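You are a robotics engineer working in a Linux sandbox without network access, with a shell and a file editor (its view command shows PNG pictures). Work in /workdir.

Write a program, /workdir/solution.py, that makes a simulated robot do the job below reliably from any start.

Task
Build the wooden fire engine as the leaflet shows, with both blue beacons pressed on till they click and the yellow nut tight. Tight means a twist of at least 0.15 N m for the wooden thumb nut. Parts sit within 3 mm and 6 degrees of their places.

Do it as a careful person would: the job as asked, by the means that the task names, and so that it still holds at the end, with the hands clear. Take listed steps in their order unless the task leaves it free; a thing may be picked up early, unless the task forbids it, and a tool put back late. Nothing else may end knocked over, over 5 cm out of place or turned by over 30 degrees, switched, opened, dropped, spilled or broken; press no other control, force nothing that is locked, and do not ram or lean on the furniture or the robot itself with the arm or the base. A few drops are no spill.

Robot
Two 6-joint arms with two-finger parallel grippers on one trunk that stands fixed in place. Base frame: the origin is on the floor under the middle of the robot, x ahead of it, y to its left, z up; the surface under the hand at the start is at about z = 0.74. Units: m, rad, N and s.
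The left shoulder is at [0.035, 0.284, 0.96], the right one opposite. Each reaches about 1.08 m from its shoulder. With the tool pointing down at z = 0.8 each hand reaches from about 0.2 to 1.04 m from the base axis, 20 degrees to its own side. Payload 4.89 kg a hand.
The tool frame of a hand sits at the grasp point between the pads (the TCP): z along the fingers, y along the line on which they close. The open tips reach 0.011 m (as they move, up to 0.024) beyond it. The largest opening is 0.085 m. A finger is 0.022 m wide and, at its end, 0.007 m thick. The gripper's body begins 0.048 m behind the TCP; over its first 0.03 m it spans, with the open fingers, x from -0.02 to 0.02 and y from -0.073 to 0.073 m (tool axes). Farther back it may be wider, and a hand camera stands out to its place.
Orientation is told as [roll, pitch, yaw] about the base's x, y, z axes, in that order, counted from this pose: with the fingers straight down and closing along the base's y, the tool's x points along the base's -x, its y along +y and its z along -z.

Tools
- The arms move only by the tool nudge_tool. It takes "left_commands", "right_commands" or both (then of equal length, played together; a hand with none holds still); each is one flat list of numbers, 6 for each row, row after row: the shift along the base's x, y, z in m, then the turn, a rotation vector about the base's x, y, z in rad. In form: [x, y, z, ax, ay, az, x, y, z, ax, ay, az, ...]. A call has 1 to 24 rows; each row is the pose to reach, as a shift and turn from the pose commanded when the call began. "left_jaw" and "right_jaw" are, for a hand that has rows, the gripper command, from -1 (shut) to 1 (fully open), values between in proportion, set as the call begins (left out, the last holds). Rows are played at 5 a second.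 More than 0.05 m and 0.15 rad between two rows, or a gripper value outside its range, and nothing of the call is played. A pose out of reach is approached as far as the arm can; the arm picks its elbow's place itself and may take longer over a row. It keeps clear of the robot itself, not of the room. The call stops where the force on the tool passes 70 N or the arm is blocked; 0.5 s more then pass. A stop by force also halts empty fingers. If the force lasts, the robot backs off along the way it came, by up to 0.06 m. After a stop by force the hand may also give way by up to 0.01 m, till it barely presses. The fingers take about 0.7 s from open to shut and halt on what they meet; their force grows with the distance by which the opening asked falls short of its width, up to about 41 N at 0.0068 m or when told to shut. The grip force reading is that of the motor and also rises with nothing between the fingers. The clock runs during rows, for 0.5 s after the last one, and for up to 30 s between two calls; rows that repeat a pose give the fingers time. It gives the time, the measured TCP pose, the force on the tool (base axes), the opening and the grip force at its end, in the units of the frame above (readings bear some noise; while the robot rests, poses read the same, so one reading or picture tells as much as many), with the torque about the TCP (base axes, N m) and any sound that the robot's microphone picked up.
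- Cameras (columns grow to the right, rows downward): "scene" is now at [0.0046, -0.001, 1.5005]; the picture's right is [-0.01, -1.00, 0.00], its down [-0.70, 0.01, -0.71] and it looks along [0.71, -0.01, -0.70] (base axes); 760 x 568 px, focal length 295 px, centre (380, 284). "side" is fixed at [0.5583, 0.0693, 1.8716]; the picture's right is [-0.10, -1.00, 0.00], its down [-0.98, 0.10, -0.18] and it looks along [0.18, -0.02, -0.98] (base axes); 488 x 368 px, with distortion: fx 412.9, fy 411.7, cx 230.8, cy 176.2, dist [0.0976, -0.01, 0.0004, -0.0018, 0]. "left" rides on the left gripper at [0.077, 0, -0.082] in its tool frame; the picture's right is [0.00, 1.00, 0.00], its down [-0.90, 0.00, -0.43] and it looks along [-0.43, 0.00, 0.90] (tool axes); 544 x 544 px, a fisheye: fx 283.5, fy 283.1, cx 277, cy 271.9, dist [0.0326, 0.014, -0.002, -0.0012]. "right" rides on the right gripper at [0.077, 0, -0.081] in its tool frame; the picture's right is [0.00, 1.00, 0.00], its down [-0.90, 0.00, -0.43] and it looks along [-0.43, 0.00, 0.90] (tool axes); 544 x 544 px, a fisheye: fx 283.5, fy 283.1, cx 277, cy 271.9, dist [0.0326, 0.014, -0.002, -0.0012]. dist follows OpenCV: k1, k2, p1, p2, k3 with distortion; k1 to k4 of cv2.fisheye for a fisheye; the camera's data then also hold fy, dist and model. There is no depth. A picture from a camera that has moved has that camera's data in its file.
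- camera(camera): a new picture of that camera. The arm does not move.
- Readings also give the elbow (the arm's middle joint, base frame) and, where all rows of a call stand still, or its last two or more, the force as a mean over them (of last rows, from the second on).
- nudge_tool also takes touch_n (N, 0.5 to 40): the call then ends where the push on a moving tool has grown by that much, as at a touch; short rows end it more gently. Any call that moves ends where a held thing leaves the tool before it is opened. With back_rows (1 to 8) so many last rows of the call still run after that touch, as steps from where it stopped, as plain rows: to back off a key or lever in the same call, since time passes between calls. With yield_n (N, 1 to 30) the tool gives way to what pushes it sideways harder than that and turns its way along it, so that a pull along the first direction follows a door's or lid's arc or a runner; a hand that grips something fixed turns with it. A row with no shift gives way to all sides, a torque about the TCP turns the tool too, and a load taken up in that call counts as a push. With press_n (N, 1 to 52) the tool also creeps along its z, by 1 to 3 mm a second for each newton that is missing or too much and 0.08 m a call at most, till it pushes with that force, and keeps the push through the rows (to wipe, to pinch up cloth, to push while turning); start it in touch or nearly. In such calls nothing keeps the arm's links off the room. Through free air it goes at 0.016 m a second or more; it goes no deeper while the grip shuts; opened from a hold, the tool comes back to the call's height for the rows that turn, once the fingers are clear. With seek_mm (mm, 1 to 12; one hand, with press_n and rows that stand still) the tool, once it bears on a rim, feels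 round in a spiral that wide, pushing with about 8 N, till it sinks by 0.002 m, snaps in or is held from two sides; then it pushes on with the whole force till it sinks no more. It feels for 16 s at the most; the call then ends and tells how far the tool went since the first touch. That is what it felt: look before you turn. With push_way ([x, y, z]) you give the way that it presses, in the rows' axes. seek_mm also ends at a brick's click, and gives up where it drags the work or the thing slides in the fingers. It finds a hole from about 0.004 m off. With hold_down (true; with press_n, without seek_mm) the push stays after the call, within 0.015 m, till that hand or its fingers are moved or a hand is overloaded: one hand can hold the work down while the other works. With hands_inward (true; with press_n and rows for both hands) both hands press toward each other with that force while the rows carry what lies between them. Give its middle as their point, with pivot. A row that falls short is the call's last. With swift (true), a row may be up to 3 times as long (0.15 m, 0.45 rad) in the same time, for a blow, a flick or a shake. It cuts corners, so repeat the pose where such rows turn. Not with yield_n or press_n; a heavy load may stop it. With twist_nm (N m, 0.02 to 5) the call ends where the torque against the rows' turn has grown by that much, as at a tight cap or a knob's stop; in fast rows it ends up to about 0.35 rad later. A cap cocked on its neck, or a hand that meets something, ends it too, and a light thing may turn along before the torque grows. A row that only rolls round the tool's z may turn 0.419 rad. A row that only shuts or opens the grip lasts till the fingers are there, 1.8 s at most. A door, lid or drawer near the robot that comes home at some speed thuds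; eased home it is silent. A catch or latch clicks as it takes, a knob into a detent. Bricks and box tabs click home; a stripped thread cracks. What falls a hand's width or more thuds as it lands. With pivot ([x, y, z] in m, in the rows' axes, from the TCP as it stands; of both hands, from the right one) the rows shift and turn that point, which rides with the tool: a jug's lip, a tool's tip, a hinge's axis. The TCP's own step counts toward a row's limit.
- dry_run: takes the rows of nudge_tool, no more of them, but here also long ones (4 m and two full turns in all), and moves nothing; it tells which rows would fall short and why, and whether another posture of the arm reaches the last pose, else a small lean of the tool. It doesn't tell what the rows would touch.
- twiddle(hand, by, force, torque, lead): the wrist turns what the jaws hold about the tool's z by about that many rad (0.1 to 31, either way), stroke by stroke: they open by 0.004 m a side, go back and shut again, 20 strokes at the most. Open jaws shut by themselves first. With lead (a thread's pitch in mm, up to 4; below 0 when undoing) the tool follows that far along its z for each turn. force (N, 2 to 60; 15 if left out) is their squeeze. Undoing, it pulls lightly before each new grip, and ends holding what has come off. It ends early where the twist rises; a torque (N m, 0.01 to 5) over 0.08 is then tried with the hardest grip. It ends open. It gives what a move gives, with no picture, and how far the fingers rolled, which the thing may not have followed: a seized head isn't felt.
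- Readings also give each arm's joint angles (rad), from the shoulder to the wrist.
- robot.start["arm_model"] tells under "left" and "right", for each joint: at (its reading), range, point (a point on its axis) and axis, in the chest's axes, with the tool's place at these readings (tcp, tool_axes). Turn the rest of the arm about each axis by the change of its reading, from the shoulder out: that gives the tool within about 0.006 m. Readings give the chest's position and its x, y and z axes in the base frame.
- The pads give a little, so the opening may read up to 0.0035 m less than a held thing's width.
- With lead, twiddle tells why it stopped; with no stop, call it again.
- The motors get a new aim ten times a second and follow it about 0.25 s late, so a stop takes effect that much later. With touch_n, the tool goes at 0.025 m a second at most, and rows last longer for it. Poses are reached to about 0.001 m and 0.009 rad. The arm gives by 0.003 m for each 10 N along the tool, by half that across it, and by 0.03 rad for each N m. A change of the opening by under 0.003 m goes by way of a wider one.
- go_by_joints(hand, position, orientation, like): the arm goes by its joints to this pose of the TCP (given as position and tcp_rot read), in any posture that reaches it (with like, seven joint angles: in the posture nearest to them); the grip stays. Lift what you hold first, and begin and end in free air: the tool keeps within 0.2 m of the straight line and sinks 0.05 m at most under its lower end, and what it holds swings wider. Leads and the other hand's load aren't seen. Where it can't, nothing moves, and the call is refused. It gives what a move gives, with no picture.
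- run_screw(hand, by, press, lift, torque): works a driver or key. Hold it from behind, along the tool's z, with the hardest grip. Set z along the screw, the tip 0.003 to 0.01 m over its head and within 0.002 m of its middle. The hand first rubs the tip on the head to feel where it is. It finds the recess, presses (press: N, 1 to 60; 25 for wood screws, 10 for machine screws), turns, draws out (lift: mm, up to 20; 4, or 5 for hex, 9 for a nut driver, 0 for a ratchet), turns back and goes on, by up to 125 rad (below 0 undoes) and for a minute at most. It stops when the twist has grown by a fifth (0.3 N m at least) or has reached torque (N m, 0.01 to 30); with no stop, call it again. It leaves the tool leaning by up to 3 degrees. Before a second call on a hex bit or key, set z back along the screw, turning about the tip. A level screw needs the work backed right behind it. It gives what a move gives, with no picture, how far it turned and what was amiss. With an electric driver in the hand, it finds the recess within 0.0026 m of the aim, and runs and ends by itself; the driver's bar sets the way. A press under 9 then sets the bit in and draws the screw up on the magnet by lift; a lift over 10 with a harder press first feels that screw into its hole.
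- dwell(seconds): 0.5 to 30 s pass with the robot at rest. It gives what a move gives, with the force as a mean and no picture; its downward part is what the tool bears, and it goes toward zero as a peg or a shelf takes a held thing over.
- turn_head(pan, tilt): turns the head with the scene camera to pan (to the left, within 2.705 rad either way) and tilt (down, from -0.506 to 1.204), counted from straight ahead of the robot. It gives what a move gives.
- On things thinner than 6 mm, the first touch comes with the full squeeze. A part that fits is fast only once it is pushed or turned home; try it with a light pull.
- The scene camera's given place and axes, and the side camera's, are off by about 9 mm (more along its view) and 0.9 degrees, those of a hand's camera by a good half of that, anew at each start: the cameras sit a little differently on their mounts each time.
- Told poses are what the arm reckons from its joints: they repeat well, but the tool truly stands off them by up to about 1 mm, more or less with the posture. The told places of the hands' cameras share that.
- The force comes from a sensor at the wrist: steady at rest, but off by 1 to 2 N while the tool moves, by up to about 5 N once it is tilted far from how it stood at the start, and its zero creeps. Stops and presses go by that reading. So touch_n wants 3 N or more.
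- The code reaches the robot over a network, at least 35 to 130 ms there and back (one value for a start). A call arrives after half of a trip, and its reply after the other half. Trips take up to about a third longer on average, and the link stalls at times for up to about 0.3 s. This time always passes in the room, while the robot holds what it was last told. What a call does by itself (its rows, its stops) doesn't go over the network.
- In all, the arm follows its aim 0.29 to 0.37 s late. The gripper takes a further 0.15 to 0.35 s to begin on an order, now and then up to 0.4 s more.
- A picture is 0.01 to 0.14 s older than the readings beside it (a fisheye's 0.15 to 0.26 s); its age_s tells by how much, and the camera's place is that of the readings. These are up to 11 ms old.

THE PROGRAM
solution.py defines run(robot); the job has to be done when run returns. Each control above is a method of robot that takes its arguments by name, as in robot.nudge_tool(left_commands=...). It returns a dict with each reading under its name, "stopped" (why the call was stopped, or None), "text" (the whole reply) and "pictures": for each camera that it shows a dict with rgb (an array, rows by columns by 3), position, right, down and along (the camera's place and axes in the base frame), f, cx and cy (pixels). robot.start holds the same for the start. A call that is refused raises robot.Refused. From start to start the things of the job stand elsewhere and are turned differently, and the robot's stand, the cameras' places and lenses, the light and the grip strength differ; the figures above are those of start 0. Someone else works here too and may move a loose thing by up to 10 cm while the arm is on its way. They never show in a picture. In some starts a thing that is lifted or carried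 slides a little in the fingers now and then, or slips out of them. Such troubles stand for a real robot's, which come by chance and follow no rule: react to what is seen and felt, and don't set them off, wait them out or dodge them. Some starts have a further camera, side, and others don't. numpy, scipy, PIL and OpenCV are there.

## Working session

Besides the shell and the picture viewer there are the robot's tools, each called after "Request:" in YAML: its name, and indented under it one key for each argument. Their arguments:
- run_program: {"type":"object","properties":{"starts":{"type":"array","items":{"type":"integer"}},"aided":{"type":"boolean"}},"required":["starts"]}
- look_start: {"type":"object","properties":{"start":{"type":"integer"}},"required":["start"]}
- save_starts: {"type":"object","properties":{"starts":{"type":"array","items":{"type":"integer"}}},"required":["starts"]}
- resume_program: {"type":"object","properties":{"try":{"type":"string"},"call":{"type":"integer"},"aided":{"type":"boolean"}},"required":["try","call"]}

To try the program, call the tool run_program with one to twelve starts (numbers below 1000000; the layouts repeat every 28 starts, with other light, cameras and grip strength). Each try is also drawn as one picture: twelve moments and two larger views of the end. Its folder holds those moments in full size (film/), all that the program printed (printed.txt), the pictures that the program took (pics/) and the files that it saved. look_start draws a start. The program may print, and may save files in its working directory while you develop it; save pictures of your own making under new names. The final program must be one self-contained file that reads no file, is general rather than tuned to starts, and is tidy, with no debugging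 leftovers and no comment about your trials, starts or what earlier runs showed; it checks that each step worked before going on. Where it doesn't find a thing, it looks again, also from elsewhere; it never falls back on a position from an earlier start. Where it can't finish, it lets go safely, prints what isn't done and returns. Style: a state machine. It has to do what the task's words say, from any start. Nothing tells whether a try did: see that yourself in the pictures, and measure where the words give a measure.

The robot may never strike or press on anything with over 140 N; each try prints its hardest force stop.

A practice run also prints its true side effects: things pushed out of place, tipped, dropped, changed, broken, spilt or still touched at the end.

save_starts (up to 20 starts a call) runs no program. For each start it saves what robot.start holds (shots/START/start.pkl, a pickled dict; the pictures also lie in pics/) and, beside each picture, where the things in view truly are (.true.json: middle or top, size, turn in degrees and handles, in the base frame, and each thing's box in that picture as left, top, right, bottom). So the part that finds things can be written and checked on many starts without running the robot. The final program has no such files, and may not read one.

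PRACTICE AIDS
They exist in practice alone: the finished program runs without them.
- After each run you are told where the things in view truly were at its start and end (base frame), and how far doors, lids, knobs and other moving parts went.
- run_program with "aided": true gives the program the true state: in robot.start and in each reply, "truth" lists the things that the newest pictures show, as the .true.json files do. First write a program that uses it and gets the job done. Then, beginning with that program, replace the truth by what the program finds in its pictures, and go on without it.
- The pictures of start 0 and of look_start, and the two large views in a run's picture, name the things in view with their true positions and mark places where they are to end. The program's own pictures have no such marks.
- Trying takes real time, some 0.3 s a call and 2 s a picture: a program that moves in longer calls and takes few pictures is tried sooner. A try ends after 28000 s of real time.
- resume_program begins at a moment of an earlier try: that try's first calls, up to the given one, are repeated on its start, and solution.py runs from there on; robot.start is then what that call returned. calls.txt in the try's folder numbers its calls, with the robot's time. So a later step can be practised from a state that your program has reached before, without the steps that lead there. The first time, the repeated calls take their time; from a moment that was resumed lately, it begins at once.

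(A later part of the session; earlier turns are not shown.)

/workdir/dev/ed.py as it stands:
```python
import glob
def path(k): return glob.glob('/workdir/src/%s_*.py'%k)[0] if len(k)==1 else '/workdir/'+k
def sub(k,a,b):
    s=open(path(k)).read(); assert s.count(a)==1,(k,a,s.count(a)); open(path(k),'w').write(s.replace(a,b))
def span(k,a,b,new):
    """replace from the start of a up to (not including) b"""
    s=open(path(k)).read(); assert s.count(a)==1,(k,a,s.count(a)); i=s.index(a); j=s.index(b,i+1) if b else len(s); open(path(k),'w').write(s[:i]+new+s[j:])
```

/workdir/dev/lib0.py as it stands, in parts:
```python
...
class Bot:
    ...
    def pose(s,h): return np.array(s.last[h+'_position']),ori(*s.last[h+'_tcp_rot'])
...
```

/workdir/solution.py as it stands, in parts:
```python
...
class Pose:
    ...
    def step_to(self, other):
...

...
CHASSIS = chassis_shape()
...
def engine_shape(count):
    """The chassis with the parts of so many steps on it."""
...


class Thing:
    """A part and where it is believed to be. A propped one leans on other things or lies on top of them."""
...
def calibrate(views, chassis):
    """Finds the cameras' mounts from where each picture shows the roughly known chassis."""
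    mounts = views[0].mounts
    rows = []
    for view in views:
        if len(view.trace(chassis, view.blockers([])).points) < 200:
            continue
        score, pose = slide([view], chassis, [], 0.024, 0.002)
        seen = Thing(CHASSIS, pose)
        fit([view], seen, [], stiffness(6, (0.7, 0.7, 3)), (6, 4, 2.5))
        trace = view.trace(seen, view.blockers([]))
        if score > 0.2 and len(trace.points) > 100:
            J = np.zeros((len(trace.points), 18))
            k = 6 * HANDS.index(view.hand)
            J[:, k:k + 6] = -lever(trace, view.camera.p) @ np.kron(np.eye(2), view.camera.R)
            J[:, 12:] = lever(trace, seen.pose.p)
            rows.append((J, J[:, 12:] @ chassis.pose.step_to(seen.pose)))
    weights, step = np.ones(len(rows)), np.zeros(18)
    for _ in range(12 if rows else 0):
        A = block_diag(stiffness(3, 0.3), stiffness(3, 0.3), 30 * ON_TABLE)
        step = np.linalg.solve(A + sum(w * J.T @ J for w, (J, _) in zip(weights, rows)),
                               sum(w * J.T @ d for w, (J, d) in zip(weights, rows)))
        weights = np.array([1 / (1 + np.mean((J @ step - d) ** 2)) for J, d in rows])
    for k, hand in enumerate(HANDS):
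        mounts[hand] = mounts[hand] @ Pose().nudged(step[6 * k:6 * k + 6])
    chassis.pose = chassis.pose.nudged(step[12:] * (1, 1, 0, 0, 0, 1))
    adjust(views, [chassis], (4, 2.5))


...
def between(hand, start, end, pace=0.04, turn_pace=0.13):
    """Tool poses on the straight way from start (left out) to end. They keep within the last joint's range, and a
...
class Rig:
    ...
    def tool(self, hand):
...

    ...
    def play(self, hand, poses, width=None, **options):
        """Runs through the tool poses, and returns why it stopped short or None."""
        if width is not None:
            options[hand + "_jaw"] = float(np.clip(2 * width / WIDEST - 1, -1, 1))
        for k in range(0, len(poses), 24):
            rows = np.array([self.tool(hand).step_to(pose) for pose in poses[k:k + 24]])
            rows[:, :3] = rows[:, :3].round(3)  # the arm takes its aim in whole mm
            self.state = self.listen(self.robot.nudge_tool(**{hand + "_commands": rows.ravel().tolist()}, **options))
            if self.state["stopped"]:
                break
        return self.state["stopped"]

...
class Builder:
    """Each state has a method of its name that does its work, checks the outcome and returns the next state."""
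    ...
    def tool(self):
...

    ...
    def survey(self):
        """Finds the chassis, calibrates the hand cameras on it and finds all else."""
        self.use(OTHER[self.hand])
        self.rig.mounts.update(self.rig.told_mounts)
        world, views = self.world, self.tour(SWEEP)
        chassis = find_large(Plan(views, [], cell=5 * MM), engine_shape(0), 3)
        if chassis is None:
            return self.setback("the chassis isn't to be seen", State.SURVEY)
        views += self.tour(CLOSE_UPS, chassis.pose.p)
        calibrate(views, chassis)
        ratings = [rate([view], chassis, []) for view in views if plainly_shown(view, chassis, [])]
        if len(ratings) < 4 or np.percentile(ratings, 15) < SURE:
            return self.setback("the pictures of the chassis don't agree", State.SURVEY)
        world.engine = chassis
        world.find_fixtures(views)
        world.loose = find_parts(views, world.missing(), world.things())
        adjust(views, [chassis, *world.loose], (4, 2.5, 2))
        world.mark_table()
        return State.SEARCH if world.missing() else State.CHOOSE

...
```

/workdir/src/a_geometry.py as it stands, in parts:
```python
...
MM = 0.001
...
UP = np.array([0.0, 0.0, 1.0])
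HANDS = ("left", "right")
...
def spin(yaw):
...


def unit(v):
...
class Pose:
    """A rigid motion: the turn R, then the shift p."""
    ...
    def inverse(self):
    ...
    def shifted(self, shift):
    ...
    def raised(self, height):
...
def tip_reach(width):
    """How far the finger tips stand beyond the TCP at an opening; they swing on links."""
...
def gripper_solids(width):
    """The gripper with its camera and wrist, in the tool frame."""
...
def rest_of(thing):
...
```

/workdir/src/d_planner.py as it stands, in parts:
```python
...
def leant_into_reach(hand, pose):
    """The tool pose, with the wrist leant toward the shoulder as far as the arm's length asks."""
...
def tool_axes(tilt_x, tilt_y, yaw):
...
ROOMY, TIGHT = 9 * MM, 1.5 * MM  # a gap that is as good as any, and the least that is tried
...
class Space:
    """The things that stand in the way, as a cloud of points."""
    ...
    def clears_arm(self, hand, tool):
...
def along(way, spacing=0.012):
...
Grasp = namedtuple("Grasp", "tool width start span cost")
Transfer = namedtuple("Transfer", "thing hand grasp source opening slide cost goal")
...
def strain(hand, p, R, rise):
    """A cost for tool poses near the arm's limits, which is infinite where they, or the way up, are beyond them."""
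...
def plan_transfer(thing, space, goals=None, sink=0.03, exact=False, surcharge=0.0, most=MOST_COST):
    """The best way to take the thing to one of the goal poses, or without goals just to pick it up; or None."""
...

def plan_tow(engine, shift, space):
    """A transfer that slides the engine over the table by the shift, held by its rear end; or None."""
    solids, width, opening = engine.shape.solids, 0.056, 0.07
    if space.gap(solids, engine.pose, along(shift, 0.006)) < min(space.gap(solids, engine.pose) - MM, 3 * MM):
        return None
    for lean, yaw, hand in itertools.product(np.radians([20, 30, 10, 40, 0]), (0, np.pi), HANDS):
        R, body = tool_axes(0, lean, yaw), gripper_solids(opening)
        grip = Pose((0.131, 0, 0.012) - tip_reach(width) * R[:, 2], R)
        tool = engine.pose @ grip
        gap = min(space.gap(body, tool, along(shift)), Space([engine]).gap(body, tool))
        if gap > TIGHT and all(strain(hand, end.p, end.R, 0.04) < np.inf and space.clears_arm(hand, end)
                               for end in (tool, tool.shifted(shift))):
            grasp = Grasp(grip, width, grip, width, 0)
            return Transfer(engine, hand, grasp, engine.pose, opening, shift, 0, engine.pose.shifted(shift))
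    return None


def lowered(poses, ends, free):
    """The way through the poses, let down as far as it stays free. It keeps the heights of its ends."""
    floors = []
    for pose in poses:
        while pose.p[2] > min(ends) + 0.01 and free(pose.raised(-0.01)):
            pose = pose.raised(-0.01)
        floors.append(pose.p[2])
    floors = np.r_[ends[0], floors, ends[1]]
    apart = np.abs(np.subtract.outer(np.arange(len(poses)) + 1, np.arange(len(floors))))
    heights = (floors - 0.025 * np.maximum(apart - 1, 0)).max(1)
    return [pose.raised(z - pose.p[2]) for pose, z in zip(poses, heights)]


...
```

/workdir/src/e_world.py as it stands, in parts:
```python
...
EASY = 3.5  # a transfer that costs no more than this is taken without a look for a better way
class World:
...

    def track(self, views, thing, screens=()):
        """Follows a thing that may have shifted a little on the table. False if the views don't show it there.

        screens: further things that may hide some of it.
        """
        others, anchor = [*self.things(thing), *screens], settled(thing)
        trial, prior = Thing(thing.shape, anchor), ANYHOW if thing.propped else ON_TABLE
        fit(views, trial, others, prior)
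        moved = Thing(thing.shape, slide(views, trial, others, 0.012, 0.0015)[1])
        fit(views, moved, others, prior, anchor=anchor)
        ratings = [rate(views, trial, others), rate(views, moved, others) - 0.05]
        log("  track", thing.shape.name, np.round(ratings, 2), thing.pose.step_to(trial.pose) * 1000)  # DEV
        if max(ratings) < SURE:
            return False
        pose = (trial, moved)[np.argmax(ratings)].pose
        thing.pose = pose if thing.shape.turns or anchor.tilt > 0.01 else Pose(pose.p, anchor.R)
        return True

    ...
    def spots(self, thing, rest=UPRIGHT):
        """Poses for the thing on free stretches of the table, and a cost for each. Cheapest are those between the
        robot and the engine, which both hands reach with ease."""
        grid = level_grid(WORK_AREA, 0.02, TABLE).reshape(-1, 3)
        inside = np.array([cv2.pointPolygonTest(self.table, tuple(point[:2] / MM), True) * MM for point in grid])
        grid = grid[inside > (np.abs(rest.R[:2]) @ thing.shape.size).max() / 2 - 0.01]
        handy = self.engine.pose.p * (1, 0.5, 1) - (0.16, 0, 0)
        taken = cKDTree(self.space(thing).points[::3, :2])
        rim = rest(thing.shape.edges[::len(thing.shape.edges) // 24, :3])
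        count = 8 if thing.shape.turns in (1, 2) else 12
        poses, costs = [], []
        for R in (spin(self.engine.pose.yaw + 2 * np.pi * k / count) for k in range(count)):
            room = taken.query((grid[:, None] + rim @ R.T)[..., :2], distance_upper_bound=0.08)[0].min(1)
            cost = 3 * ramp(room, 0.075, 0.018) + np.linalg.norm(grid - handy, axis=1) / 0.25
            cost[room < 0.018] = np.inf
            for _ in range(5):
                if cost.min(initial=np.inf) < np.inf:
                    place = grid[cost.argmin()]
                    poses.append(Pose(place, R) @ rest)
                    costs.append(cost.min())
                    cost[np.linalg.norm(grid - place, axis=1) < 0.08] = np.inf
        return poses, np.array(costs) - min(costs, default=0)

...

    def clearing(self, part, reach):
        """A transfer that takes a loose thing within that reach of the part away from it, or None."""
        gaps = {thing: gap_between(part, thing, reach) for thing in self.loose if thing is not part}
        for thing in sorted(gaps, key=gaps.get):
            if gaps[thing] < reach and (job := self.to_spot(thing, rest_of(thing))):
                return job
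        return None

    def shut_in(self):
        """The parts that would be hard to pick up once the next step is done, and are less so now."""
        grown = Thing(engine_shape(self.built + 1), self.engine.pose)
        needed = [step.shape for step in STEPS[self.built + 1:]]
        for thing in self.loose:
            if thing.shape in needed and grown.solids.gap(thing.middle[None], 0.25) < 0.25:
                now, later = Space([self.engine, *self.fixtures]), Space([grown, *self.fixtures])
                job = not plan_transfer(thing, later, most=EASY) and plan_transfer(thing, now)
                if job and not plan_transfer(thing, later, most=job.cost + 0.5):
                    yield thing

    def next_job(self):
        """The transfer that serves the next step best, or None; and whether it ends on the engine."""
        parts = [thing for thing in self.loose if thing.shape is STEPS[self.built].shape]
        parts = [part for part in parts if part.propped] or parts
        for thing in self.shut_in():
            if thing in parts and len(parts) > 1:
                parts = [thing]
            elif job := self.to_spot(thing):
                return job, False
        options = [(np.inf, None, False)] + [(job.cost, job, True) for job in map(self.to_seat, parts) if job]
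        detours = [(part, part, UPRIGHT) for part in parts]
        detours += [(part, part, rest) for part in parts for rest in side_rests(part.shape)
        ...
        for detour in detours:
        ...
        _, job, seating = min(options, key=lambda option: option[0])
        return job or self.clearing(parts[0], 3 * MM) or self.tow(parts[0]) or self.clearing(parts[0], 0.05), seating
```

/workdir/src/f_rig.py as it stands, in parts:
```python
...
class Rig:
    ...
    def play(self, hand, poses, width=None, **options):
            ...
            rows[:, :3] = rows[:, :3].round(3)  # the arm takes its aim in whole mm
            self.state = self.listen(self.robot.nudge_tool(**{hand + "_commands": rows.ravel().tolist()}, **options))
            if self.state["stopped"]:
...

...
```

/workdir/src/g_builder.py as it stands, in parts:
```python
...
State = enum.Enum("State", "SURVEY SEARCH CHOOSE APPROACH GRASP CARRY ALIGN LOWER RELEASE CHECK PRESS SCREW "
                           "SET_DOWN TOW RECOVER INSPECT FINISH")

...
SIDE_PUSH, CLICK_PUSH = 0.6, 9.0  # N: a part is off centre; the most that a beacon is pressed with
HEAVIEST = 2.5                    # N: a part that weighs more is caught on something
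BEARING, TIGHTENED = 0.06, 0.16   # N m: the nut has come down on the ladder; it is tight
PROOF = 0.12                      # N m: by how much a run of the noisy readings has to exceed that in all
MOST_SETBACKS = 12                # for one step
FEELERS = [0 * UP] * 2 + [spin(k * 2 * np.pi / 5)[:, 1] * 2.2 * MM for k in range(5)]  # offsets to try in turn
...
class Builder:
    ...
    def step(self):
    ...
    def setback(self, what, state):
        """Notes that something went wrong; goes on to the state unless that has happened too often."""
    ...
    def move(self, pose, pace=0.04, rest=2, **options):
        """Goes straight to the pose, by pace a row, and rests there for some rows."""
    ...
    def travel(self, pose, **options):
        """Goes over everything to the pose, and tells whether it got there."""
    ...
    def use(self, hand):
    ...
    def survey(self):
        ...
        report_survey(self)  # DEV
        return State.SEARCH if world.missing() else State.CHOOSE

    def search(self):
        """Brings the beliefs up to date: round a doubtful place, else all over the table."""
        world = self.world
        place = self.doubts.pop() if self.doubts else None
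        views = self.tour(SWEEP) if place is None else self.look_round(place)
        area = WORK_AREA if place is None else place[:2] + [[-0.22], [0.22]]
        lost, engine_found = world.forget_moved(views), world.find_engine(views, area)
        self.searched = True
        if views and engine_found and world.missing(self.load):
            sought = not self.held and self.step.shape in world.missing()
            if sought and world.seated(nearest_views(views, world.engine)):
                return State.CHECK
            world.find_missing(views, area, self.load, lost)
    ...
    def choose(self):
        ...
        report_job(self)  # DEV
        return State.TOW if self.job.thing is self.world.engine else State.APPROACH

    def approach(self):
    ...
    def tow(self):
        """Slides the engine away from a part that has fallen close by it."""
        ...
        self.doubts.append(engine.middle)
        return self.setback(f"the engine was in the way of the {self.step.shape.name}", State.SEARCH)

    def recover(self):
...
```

```bash
cd /workdir && ls runs/036_start233; ls runs/036_start233/pics | wc -l; ls runs/036_start233/pics | grep png | tail -62 | tr '\n' ' '; tail -125 runs/036_start233/calls.txt | head -50 | tr '\n' ';' | sed 's/nudge_tool/n/g; s/ s / /g'; cat dev/common.py | head -60; df -h /workdir | tail -1
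```

```text
calls.txt
film
film.png
pics
printed.txt
solution.py
214
236_left.png 238_left.png 256_left.png 259_left.png 268_left.png 270_left.png 299_left.png 303_right.png 311_right.png 313_right.png 339_right.png 344_right.png 354_right.png 357_right.png 361_left.png 363_left.png 365_left.png 367_left.png 371_left.png 373_left.png 375_left.png 377_left.png 381_left.png 383_left.png 385_left.png 387_left.png 390_left.png 392_left.png 395_left.png 397_left.png 400_left.png 402_left.png 404_left.png 406_left.png 410_left.png 412_left.png 414_left.png 416_left.png 419_left.png 421_left.png 423_left.png 426_left.png 429_left.png 431_left.png 433_left.png 435_left.png 438_left.png 441_left.png 443_left.png 445_left.png 448_left.png 450_left.png 452_left.png 454_left.png 458_left.png 460_left.png 462_left.png 464_left.png 467_left.png 469_left.png 471_left.png 473_left.png 301 665.6 n;302 665.7 camera;303 667.0 n;304 670.0 n;305 671.7 n;306 674.0 n;307 676.1 n;308 682.2 n;309 687.8 n;310 690.9 n;311 691.0 camera;312 696.1 n;313 698.1 n;314 698.1 camera;315 703.4 n;316 709.0 n;317 710.9 n;318 711.0 camera;319 715.5 n;320 715.6 camera;321 719.8 n;322 719.8 camera;323 724.6 n;324 724.7 camera;325 731.1 n;326 736.0 n;327 736.1 camera;328 740.7 n;329 740.8 camera;330 744.9 n;331 745.0 camera;332 749.8 n;333 749.8 camera;334 766.2 n;335 769.7 n;336 769.8 camera;337 774.0 n;338 774.0 camera;339 778.2 n;340 778.3 camera;341 782.9 n;342 782.9 camera;343 798.9 n;344 803.7 n;345 803.7 camera;346 807.9 n;347 807.9 camera;348 812.1 n;349 812.2 camera;350 816.8 n;import glob,pickle,time,os,sys
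os.chdir("/workdir")
for f in sorted(glob.glob('/workdir/src/[a-y]_*.py')): exec(compile(open(f).read(),f,'exec'))
np.set_printoptions(precision=2,suppress=True,linewidth=200)
NAMES={'fire engine chassis':CHASSIS,'cab block':CAB,'cab wall':WALL,'cab roof':ROOF,'firefighter figure':FIGURE,'water tank block':TANK,'locker block':LOCKER,'deck board':DECK,'ladder rest':REST,'turntable ring':RING,'toy ladder':LADDER,'hose reel':REEL,'blue beacon':BEACON,'wooden thumb nut':NUT}
def truth(T):
    out=[]
    for t in T:
        s=NAMES[t['name']]; P=Pose([*t['centre'][:2],TABLE],spin(np.radians(t['yaw'])))
        if s is CHASSIS: P=P@Pose([0.0035,0,0])
        out.append(Thing(s,P))
    return out
def load(f):
    S=pickle.load(open(f,'rb')); T=S[0]['truth'] if '004' not in f else S[-1]['truth']
    m={h:Pose() for h in HANDS}; V=[]
    for s in S:
        if s['tag']=='leaf': continue
        h=s['cam']; L=s['last']
        tool=Pose(L[h+'_position'],Rotation.from_euler('xyz',L[h+'_tcp_rot']).as_matrix()@np.diag([-1.,1,-1]))
        p=s['pic']
        if not m[h].p.any(): m[h]=tool.inverse()@Pose(p['position'],rotation(rotvec(np.c_[p['right'],p['down'],p['along']])))
        v=View(s['pic'],h,tool,L[h+'_width'],m); v.tag=s['tag']; V.append(v)
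    return V,truth(T)
def overlay(view,things,k=3,crop=None,size=None):
    im=cv2.resize(view.rgb,None,fx=k,fy=k,interpolation=cv2.INTER_CUBIC)
    for t in things:
        tr=view.trace(t,view.blockers([o for o in things if o is not t],0.0005))
        for u in tr.pixels: cv2.circle(im,tuple(np.round(((u+.5)*k-.5)*16).astype(int).tolist()),16,(0,255,0),-1,cv2.LINE_AA,4)
    if crop is not None:
        u=(view.project(crop[0])+.5)*k; r=int(crop[1]*283/np.linalg.norm(crop[0]-view.camera.p)*k)
        im=cv2.getRectSubPix(im,(2*r,2*r),(float(u[0]),float(u[1])))
    return cv2.resize(im,(size,size),interpolation=cv2.INTER_AREA) if size else im
def sheet(ims,n,name='/workdir/dev/m.png'):
    ims=list(ims); ims+=[ims[0]*0]*(-len(ims)%n)
    cv2.imwrite(name,np.vstack([np.hstack(ims[i:i+n]) for i in range(0,len(ims),n)])[:,:,::-1])
def loadcal():
    for f,(m,sl,ps) in pickle.load(open('/workdir/dev/cal.pkl','rb')).items():
        V,T=load(f)
        for h in HANDS: V[0].mounts[h]=Pose(*m[h])
        for v,s in zip(V,sl): v.slack=Pose(*s)
        for t,s in zip(T,ps): t.pose=Pose(*s)
        yield f,V,T
def layout(s):
    import json
    T={}
    for c in ['scene','side','left','right']:
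        try: d=json.load(open(f'/workdir/shots/{s}/pics/000_{c}.true.json'))
        except: continue
        for t in d['things']: T[(t['name'],tuple(t['centre']))]=t
    T=truth(T.values()); ch=[t for t in T if t.shape is CHASSIS][0]
    loose=[t for t in T if t is not ch]
    x=max([1.02]+[t.pose.p[0]+t.shape.size[:2].max()/2+.005 for t in loose if abs(t.pose.p[1]-ch.pose.p[1])<.23])
    return ch,loose,[Thing(LEAFLET,Pose([x,ch.pose.p[1],TABLE]))]
def lean_of(g): return int(round(np.degrees(np.arcsin(g.tool.R[2,0]))))
exec(open('/workdir/dev/harness.py').read())
def kept(pat):
    for f in sorted(glob.glob('/workdir/runs/'+pat+'*.pkl')):
        v,t,o=undump(f); v.rgb=cv2.imdecode(v.rgb,1); yield f[14:],v,t,o
def searches(run,state="SEARCH"):
    """(call, builder, views) for each SEARCH state of a run"""
/dev/vda        252G  7.1G   75G   9% /
```

View /workdir/runs/036_start233/pics/473_left.png

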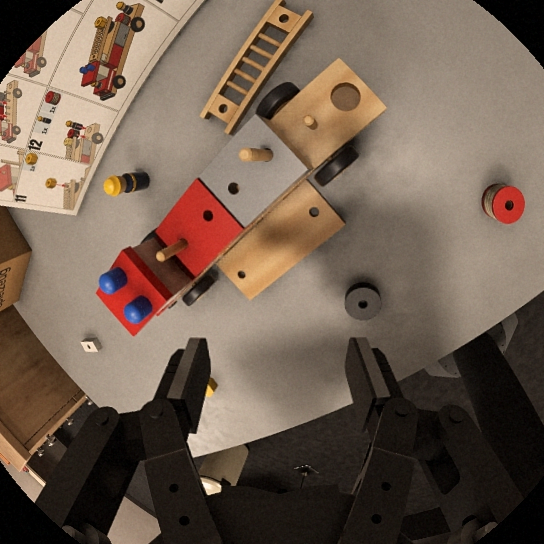

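```bash
cd /workdir && cat > dev/stop1.py <<'E'


# ---- practice only: ends after the first step
_choose = Builder.choose
def choose(self):
    if self.world.built > 0: return None
    return _choose(self)
Builder.choose = choose
E
cd dev && python - <<'E'
from ed import *
sub('f','''        for k in range(0, len(poses), 24):
            rows = np.array([self.tool(hand).step_to(pose) for pose in poses[k:k + 24]])
''','''        for k in range(0, len(poses), 22):
            catch_up = between(hand, self.tool(hand), poses[k], 0.047, 0.147)[:-1]
            rows = np.array([self.tool(hand).step_to(pose) for pose in catch_up + poses[k:k + 22]])
''')
sub('g','''engine_shape(0), 3)''','''engine_shape(world.built), 3)''')
sub('b','''Thing(CHASSIS, pose)''','''Thing(chassis.shape, pose)''')
E
cd .. && ./mk && cat dev/stop1.py >> solution.py; sed -n 40,56p runs/036_start246/calls.txt | tr '\n' ';'; echo; sed -n 40,60p runs/036_start236/calls.txt | tr '\n' ';'
```

```text
40 93.7 s nudge_tool;41 93.8 s camera;42 98.5 s nudge_tool;43 98.6 s camera;44 103.6 s nudge_tool;45 103.8 s camera;46 139.3 s nudge_tool;47 142.2 s nudge_tool;48 142.3 s camera;49 143.9 s nudge_tool;50 147.9 s nudge_tool;51 149.7 s nudge_tool;52 152.6 s nudge_tool;53 155.2 s nudge_tool;54 157.4 s nudge_tool;55 163.3 s nudge_tool;56 168.9 s nudge_tool;
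40 89.7 s nudge_tool;41 89.7 s camera;42 94.5 s nudge_tool;43 94.5 s camera;44 99.3 s nudge_tool;45 99.3 s camera;46 133.6 s nudge_tool;47 133.7 s camera;48 135.1 s nudge_tool;49 138.3 s nudge_tool;50 140.2 s nudge_tool;51 145.8 s nudge_tool;52 147.2 s nudge_tool;53 147.3 s camera;54 151.6 s nudge_tool;55 151.6 s camera;56 155.8 s nudge_tool;57 155.8 s camera;58 159.9 s nudge_tool;59 160.0 s camera;60 174.0 s nudge_tool;
```

Request:
run_program:
  starts: [236,246]

```text
start 236: the program ran to its end; ended at 188 s after 75 calls; force stops 0; side effects: none; picture: runs/037_start236/film.png
truly, at the start (base frame, m): fire engine chassis middle [0.865, -0.02, 0.808], turned -90.0 degrees; cab block middle [0.731, 0.151, 0.753], turned 133.0 degrees; cab wall middle [0.672, 0.271, 0.759], turned -46.0 degrees; cab roof middle [0.927, 0.203, 0.745], turned 44.0 degrees; firefighter figure middle [1.055, 0.299, 0.77], turned -29.0 degrees; firefighter figure middle [0.873, -0.387, 0.77], turned -142.0 degrees; water tank block middle [0.742, -0.41, 0.758], turned 76.0 degrees; locker block middle [0.719, -0.175, 0.758], turned -56.0 degrees; deck board middle [1.077, -0.342, 0.745], turned 49.0 degrees; ladder rest middle [0.821, 0.325, 0.747], turned 99.0 degrees; turntable ring middle [0.851, -0.2, 0.747], turned -87.0 degrees; toy ladder middle [0.75, -0.022, 0.746], turned 34.0 degrees; hose reel middle [0.798, -0.121, 0.753], turned 69.0 degrees; blue beacon middle [0.668, 0.076, 0.75], turned 122.0 degrees; blue beacon middle [0.634, 0.379, 0.75], turned -156.0 degrees; wooden thumb nut middle [0.988, -0.005, 0.748], turned -155.0 degrees
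truly, at the end (base frame, m): fire engine chassis middle [0.865, -0.02, 0.808], turned -90.0 degrees; cab block middle [0.866, 0.087, 0.789], turned -90.0 degrees; cab wall middle [0.672, 0.271, 0.759], turned -46.0 degrees; cab roof middle [0.927, 0.203, 0.745], turned 44.0 degrees; firefighter figure middle [1.055, 0.299, 0.77], turned -29.0 degrees; firefighter figure middle [0.873, -0.387, 0.77], turned -142.0 degrees; water tank block middle [0.742, -0.41, 0.758], turned 76.0 degrees; locker block middle [0.719, -0.175, 0.758], turned -56.0 degrees; deck board middle [1.077, -0.342, 0.745], turned 49.0 degrees; ladder rest middle [0.821, 0.325, 0.747], turned 99.0 degrees; turntable ring middle [0.851, -0.2, 0.747], turned -87.0 degrees; toy ladder middle [0.75, -0.022, 0.746], turned 34.0 degrees; hose reel middle [0.798, -0.121, 0.753], turned 69.0 degrees; blue beacon middle [0.668, 0.076, 0.75], turned 122.0 degrees; blue beacon middle [0.634, 0.379, 0.75], turned -156.0 degrees; wooden thumb nut middle [0.988, -0.005, 0.748], turned -155.0 degrees
1:0 cpu 34

start 246: the program ran to its end; ended at 249 s after 92 calls; force stops 0; side effects: none; picture: runs/037_start246/film.png
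truly, at the start (base frame, m): fire engine chassis middle [0.865, 0.03, 0.808], turned -90.0 degrees; cab block middle [0.969, 0.115, 0.753], turned -41.0 degrees; cab wall middle [0.779, 0.018, 0.759], turned 134.0 degrees; cab roof middle [0.766, 0.187, 0.745], turned -66.0 degrees; firefighter figure middle [0.958, 0.218, 0.77], turned -38.0 degrees; firefighter figure middle [0.658, -0.076, 0.77], turned 74.0 degrees; water tank block middle [0.868, -0.412, 0.758], turned -13.0 degrees; locker block middle [0.749, -0.301, 0.758], turned 62.0 degrees; deck board middle [0.939, -0.274, 0.745], turned 177.0 degrees; ladder rest middle [0.783, -0.063, 0.747], turned 9.0 degrees; turntable ring middle [0.856, -0.172, 0.747], turned 148.0 degrees; toy ladder middle [0.692, -0.209, 0.746], turned -4.0 degrees; hose reel middle [0.693, -0.022, 0.753], turned -12.0 degrees; blue beacon middle [0.809, 0.382, 0.75], turned -159.0 degrees; blue beacon middle [0.871, 0.366, 0.75], turned -45.0 degrees; wooden thumb nut middle [1.002, 0.389, 0.748], turned 159.0 degrees
truly, at the end (base frame, m): fire engine chassis middle [0.865, 0.03, 0.808], turned -90.0 degrees; cab block middle [0.865, 0.137, 0.789], turned -90.0 degrees; cab wall middle [0.779, 0.018, 0.759], turned 134.0 degrees; cab roof middle [0.766, 0.187, 0.745], turned -66.0 degrees; firefighter figure middle [0.958, 0.218, 0.77], turned -38.0 degrees; firefighter figure middle [0.658, -0.076, 0.77], turned 74.0 degrees; water tank block middle [0.868, -0.412, 0.758], turned -13.0 degrees; locker block middle [0.749, -0.301, 0.758], turned 62.0 degrees; deck board middle [0.939, -0.274, 0.745], turned 177.0 degrees; ladder rest middle [0.783, -0.063, 0.747], turned 9.0 degrees; turntable ring middle [0.856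, -0.172, 0.747], turned 148.0 degrees; toy ladder middle [0.692, -0.209, 0.746], turned -4.0 degrees; hose reel middle [0.693, -0.022, 0.753], turned -12.0 degrees; blue beacon middle [0.809, 0.382, 0.75], turned -159.0 degrees; blue beacon middle [0.871, 0.366, 0.75], turned -45.0 degrees; wooden thumb nut middle [1.002, 0.389, 0.748], turned 159.0 degrees
step 1: no proper hold on the cab block
1:0 cpu 41
```

```bash
cd /workdir && ./lg 037_start246 1 | awk '/^JOB/{p=1} p' | grep -vE 'track (ladder|fire|beacon|hose|nut|turn|water|locker|deck|cab wall|cab roof)|^missing' | cut -c1-190 | head -52; ./lg 037_start236 1 | awk '/^JOB/{p=1} p' | cut -c1-190 | head -16
```

```text
JOB cab block left seat cost 0.6 lean/cant [15.01 0.01] tool [-6.41 0. 35.16] twist 0 open 0.072 slide [0. 0. 0.] goal [0.86 0.14 0.78]
== APPROACH step 1
#46 134.7 l rows22 {'left_jaw': 0.694} [0.9383 0.1213 0.9255] [-0.037 0.168 1.9] F [0.7 0.6 -1.3] w 0.0724 0.0 
#47 137.9 l rows12 {'left_jaw': 0.694} [0.9645 0.1204 0.8264] [0.002 0.26 2.435] M [-0.05 0.82 -1.69] w 0.0724 0.1 
#48 camera left
 track engine after 0 steps [0.82 0.76] [-0.51 -0.83 0.05 -1.36 -1.06 1.24]
 track cab block [0.87 0.82] [-0.44 -0.56 0.5 0.24 0.13 -0.98]
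== GRASP step 1
#49 139.6 l rows3 [0.9645 0.1205 0.8165] [0.002 0.262 2.435] M [0.03 0.25 -1.36] w 0.0724 0.0 
#50 143.2 l rows16 {'touch_n': 4} [0.9649 0.1195 0.7794] [-0.003 0.267 2.433] F [-0.8 0.5 -0.4] w 0.0724 0.1 TOUCH15
#51 145.2 l rows6 [0.9638 0.1197 0.8163] [0.002 0.26 2.435] M [-0.35 0.39 -1.53] w 0.0724 0.1 
SETBACK no proper hold on the cab block
== SEARCH step 1
#52 150.7 l rows22 [0.958 0.1266 0.9362] [-0.208 0.183 1.305] F [0.0 0.6 -1.5] w 0.0724 0.2 
#53 155.9 l rows22 [0.9498 0.1353 0.9362] [0.042 -0.195 0.038] F [-0.5 0.6 -0.8] w 0.0724 0.0 
#54 161.2 l rows22 [0.9434 0.1439 0.9365] [0.227 0.08 -1.287] F [0.3 0.7 -1.4] w 0.0724 0.0 
#55 164.6 l rows13 [0.937 0.1504 0.9291] [0.244 0.051 -2.37] M [-0.29 0.97 -1.65] w 0.0724 0.1 
#56 camera left
#57 169.3 l rows19 [0.9337 0.151 0.9304] [0.003 -0.202 -0.794] M [-0.27 0.86 -1.39] w 0.0724 0.1 
#58 camera left
#59 174.3 l rows20 [0.8503 0.0686 0.93] [-0.27 -0.436 0.874] M [-0.6 1.42 -1.42] w 0.0724 0.1 
#60 camera left
#61 179.7 l rows22 [0.8667 0.0726 0.9302] [-0.496 0.299 2.335] F [0.4 0.9 -2.6] w 0.0724 0.0 
#62 180.8 l rows2 [0.8657 0.0726 0.9303] [-0.496 0.299 2.335] F [0.4 1.0 -2.0] w 0.0724 0.0 
#63 camera left
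 track cab block [0. -0.05] [0.83 -0.19 -0.1 -0.01 -0.01 -6.5 ]
 track engine after 0 steps [0.86 0.81] [0.24 0.23 -0.81 0.57 0.75 -1.42]
 track engine after 0 steps [0.85 0.8 ] [0.01 -0.01 0. -0.02 -0.07 -0.08]
 on seat cab block [-0.01 2.02 -1.41 -2.2 7.04 0.28] [0.26 0. ]
== CHOOSE step 1
JOB cab block left seat cost 0.9 lean/cant [20. 0.] tool [0.62 -0. 35.55] twist 0 open 0.072 slide [0. 0. 0.] goal [0.86 0.14 0.78]
== APPROACH step 1
#64 192.0 l rows16 {'left_jaw': 0.694} [0.9526 0.0427 0.8256] [-0.002 0.354 2.224] M [-0.09 0.57 -1.57] w 0.0724 0.1 
#65 camera left
 track cab block [0.88 0.83] [-0.42 0.43 1.04 0.06 -0.01 0.07]
== GRASP step 1
#66 193.6 l rows3 [0.9519 0.0425 0.8162] [0.0 0.346 2.225] M [-0.28 1.31 -1.64] w 0.0724 0.1 
#67 197.6 l rows16 {'touch_n': 4} [0.9519 0.0426 0.7758] [0.0 0.346 2.225] M [-0.4 0.5 -0.89] w 0.0724 0.1 
#68 199.3 l rows5 [0.952 0.0426 0.7754] [-0.002 0.354 2.231] M [0.12 0.23 -1.53] w 0.0724 0.1 
#69 201.7 l rows5 {'left_jaw': -1.0} [0.952 0.0426 0.7754] [-0.004 0.356 2.231] M [-0.21 0.78 -1.95] w 0.056 27.6 
#70 203.9 l rows7 [0.952 0.0425 0.7997] [0.005 0.349 2.233] M [-0.02 0.79 -2.41] w 0.056 27.9 
 weight 0.9
== CARRY step 1
#71 207.6 l rows14 [0.8644 0.1776 0.9165] [-0.003 0.352 1.567] M [-0.37 0.26 -1.21] w 0.056 27.9 
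== ALIGN step 1
#72 camera left
 in hand [0.76 0.73 0.73 0.73 0.56 0.23 0.17 0.17 0.53 0.58 0.59 0.57 0.5 0.56 0.6 0.58] [0. 0.23 -0.02 -0.04 0.06 0.12]
 track engine after 0 steps [0.91 0.86] [0.05 -0.22 0.49 -0.62 -0.43 0.33]
 guides [0.02 -0.02 0. 0.02 -0.02 0. ] z -0.1 [58] 0.65
#73 211.6 l rows6 {'touch_n': 6} [0.8649 0.1377 0.9012] [-0.003 0.352 1.567] M [-0.1 0.6 -1.36] w 0.056 27.5 
#74 camera left
 in hand [0.77 0.75 0.75 0.75 0.61 0.31 0.2 0.19 0.55 0.62 0.62 0.3 0.52 0.57 0.61 0.3 ] [0.04 0.16 -0.02 -0.04 0.15 0.09]
JOB cab block left seat cost 0.7 lean/cant [15.01 0.01] tool [-2.41 0. 35.16] twist 0 open 0.072 slide [0. 0. 0.] goal [0.86 0.09 0.78]
== APPROACH step 1
#46 129.1 l rows19 {'left_jaw': 0.694} [0.7327 0.1502 0.8265] [0.002 0.257 -0.827] M [0.27 0.18 0.55] w 0.0723 0.1 
#47 camera left
 track beacon [0.81 0.76] [1.02 -1.04 -0.06 -0.01 -0.05 0. ]
 track cab wall [0.86 0.81] [0.55 -0.14 -0.4 0.07 -0.06 3.21]
 track cab block [0.9 0.85] [1.15 -0.88 0.05 -0.16 0.15 1.6 ]
== GRASP step 1
#48 130.6 l rows3 [0.7337 0.1493 0.8163] [-0.005 0.262 -0.829] M [0.07 0.36 0.54] w 0.0723 0.1 
#49 134.5 l rows16 {'touch_n': 4} [0.734 0.1494 0.7752] [0.004 0.263 -0.818] M [0.2 0.55 0.81] w 0.0723 0.0 
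#50 136.2 l rows5 [0.733 0.1493 0.7751] [0.003 0.263 -0.828] M [0.31 0.14 0.6] w 0.0723 0.0 
#51 138.5 l rows5 {'left_jaw': -1.0} [0.733 0.1492 0.7751] [0.003 0.263 -0.828] M [0.13 -0.02 0.79] w 0.056 38.9 
#52 140.6 l rows7 [0.7328 0.1495 0.8003] [-0.009 0.26 -0.831] M [0.16 0.16 0.01] w 0.056 39.7 
 weight 0.6
== CARRY step 1
#53 145.8 l rows22 [0.8222 0.1363 0.8377] [0.005 0.265 0.803] F [-0.5 -0.2 0.1] w 0.056 39.7 
```

```bash
cd /workdir/dev && python - <<'E'
from ed import *
span('d','def plan_tow(','def lowered(','''def plan_slide(thing, shift, space, grips, width, opening):
    """A transfer that slides the thing over the table by the shift, with the first of the grips that serves; or None.

    grips: tool poses in the base frame.
    """
    solids, body = thing.shape.solids, gripper_solids(opening)
    if space.gap(solids, thing.pose, along(shift, 0.006)) < min(space.gap(solids, thing.pose) - MM, 3 * MM):
        return None
    for tool, hand in itertools.product(grips, HANDS):
        gap = min(space.gap(body, tool, along(shift)), Space([thing]).gap(body, tool))
        if gap > TIGHT and all(strain(hand, end.p, end.R, 0.04) < np.inf and space.clears_arm(hand, end)
                               for end in (tool, tool.shifted(shift))):
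            grip = thing.pose.inverse() @ tool
            grasp = Grasp(grip, width, grip, width, 0)
            return Transfer(thing, hand, grasp, thing.pose, opening, shift, 0, thing.pose.shifted(shift))
    return None


def plan_tow(engine, shift, space):
    """A slide of the engine, held by its rear end; or None."""
    axes = [tool_axes(0, lean, yaw) for lean in np.radians([20, 30, 10, 40, 0]) for yaw in (0, np.pi)]
    grips = [engine.pose @ Pose((0.131, 0, 0.012) - tip_reach(0.056) * R[:, 2], R) for R in axes]
    return plan_slide(engine, shift, space, grips, 0.056, 0.07)


def plan_drag(part, shift, space):
    """A slide of a flat part, with the shut finger tips on its top; or None."""
    breadth = (np.abs(rest_of(part).R[:2]) @ part.shape.size).min()
    if part.propped or part.height > 0.8 * breadth:
        return None
    spot = part.middle + UP * part.height / 2 + unit(shift) * (breadth / 2 - 0.011) / 2
    axes = [spin(yaw) @ tool_axes(0, lean, 0) for lean in np.radians([0, 15, -15, 30, -30])
            for yaw in np.arctan2(shift[1], shift[0]) + np.arange(8) * np.pi / 4]
    grips = [Pose(spot + UP * (3 * MM + 0.011 * abs(R[2, 0])) - tip_reach(0) * R[:, 2], R) for R in axes]
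    return plan_slide(part, shift, space, grips, 0, 0)


''')
sub('e','''    def clearing(self, part, reach):''','''    def drag(self, part):
        """The shortest drag after which a part can be picked up. None if there is none, or it hasn't followed one."""
        if any(not grasp.width for grasp in part.failed):
            return None
        space = self.space(part)
        for length, k in itertools.product((0.03, 0.05, 0.08), range(12)):
            shift = spin(self.engine.pose.yaw + k * np.pi / 6)[:, 0] * length
            job = self.inland(part.middle + shift) > 0 and plan_drag(part, shift, space)
            if job and plan_transfer(Thing(part.shape, job.goal), space, most=EASY / 2):
                return job
        return None

    def clearing(self, part, reach):''')
sub('e','''    def track(self, views, thing, screens=()):''','''    def inland(self, point):
        """How far a point lies inside the stretch that is known to be table."""
        return cv2.pointPolygonTest(self.table, tuple(point[:2] / MM), True) * MM

    def track(self, views, thing, screens=()):''')
sub('e','''        inside = np.array([cv2.pointPolygonTest(self.table, tuple(point[:2] / MM), True) * MM for point in grid])
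        grid = grid[inside > (np.abs(rest.R[:2]) @ thing.shape.size).max() / 2 - 0.01]
''','''        margin = (np.abs(rest.R[:2]) @ thing.shape.size).max() / 2 - 0.01
        grid = grid[[self.inland(point) > margin for point in grid]]
''')
sub('e','''        return job or self.clearing(parts[0], 3 * MM) or self.tow(parts[0]) or self.clearing(parts[0], 0.05), seating
''','''        return job or self.freeing(parts[0]), seating
''')
sub('e','''    def shut_in(self):''','''    def freeing(self, part):
        """A transfer that makes room round a part that no hand gets at, or None."""
        return self.clearing(part, 3 * MM) or self.drag(part) or self.tow(part) or self.clearing(part, 0.12)

    def shut_in(self):''')
sub('g','''"SET_DOWN TOW RECOVER''','''"SET_DOWN TOW DRAG RECOVER''')
sub('g','''MOST_SETBACKS = 12 ''','''MOST_SETBACKS = 18 ''')
sub('g','''        return State.TOW if self.job.thing is self.world.engine else State.APPROACH
''','''        if self.seating:
            return State.APPROACH
        if self.job.thing is self.world.engine:
            return self.setback(f"the engine is in the way of the {self.step.shape.name}", State.TOW)
        return self.setback(f"the {self.job.thing.shape.name} has to be moved on the table first",
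                            State.APPROACH if self.job.grasp.width else State.DRAG)
''')
sub('g','''        return self.setback(f"the engine was in the way of the {self.step.shape.name}", State.SEARCH)
''','''        return State.SEARCH

    def drag(self):
        """Drags a part into the open with the shut finger tips."""
        job, part = self.job, self.job.thing
        over = job.source @ job.grasp.tool
        self.use(job.hand)
        if self.travel(over.raised(0.02), width=0) and self.move(over.raised(-0.011), MM, 0, touch_n=4):
            self.move(self.tool.shifted(job.slide), 0.004, 1, press_n=DRAG_PUSH, push_way=[0, 0, -1])
        self.move(leant_into_reach(self.hand, self.tool.raised(0.04)), 0.01)
        part.failed.append(job.grasp)  # this counts only if the part is found where it was
        self.doubts.append(part.middle)
        return State.SEARCH
''')
sub('g','''HEAVIEST = 2.5 ''','''DRAG_PUSH = 5.0                   # N: on a part that is dragged over the table
HEAVIEST = 2.5 ''')
E
cd .. && cat > dev/mid.py <<'E'


# ---- practice only: starts afresh on a half-built engine
def resumed(robot, run, n):
    b = Builder(Spy(robot, n)); b.world.built = 8; b.rig.clicks = 2; b.hand = 'left'; return b
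_choose = Builder.choose
def choose(self):
    if self.world.built > 8: return None
    return _choose(self)
Builder.choose = choose
E
./mk 036_start233 333 dev/mid.py
```

```text
(no output)
```

Request:
resume_program:
  try: "036_start233"
  call: 333

```text
start 233: the program ran to its end; ended at 1054 s after 117 calls; force stops 0; side effects: none; picture: runs/038_start233/film.png
truly, at the start (base frame, m): fire engine chassis middle [0.865, 0.08, 0.808], turned -90.0 degrees; cab block middle [0.921, 0.405, 0.753], turned 171.0 degrees; cab wall middle [0.971, 0.275, 0.759], turned 123.0 degrees; cab roof middle [0.805, 0.417, 0.745], turned 76.0 degrees; firefighter figure middle [0.801, 0.339, 0.77], turned 171.0 degrees; firefighter figure middle [0.97, 0.155, 0.77], turned -125.0 degrees; water tank block middle [0.751, 0.162, 0.758], turned 170.0 degrees; locker block middle [0.804, -0.153, 0.758], turned -125.0 degrees; deck board middle [0.94, -0.29, 0.745], turned 158.0 degrees; ladder rest middle [0.897, 0.484, 0.747], turned -27.0 degrees; turntable ring middle [0.706, 0.052, 0.747], turned -4.0 degrees; toy ladder middle [0.953, -0.024, 0.746], turned -78.0 degrees; hose reel middle [0.706, -0.118, 0.753], turned -70.0 degrees; blue beacon middle [0.805, 0.266, 0.75], turned 34.0 degrees; blue beacon middle [0.719, 0.422, 0.75], turned 53.0 degrees; wooden thumb nut middle [0.719, 0.315, 0.748], turned 75.0 degrees
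truly, at the end (base frame, m): fire engine chassis middle [0.865, 0.077, 0.808], turned -90.0 degrees; cab block middle [0.866, 0.185, 0.789], turned -90.0 degrees; cab wall middle [0.866, 0.165, 0.821], turned 90.0 degrees; cab roof middle [0.866, 0.177, 0.845], turned -90.0 degrees; firefighter figure middle [0.866, 0.2, 0.806], turned 172.0 degrees; firefighter figure middle [0.97, 0.155, 0.77], turned -125.0 degrees; water tank block middle [0.866, 0.102, 0.794], turned -90.0 degrees; locker block middle [0.866, 0.034, 0.794], turned -90.0 degrees; deck board middle [0.866, 0.068, 0.817], turned -90.0 degrees; ladder rest middle [0.897, 0.484, 0.747], turned -27.0 degrees; turntable ring middle [0.706, 0.052, 0.747], turned -4.0 degrees; toy ladder middle [0.953, -0.024, 0.746], turned -78.0 degrees; hose reel middle [0.706, -0.118, 0.753], turned -70.0 degrees; blue beacon middle [0.85, 0.165, 0.862], turned 52.0 degrees; blue beacon middle [0.882, 0.165, 0.862], turned 53.0 degrees; wooden thumb nut middle [0.719, 0.315, 0.748], turned 75.0 degrees
step 9: the deck board has to be moved on the table first
step 9: the deck board has to be moved on the table first
step 9: the deck board slipped out of the fingers
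>board >board 9:0 cpu 54
```

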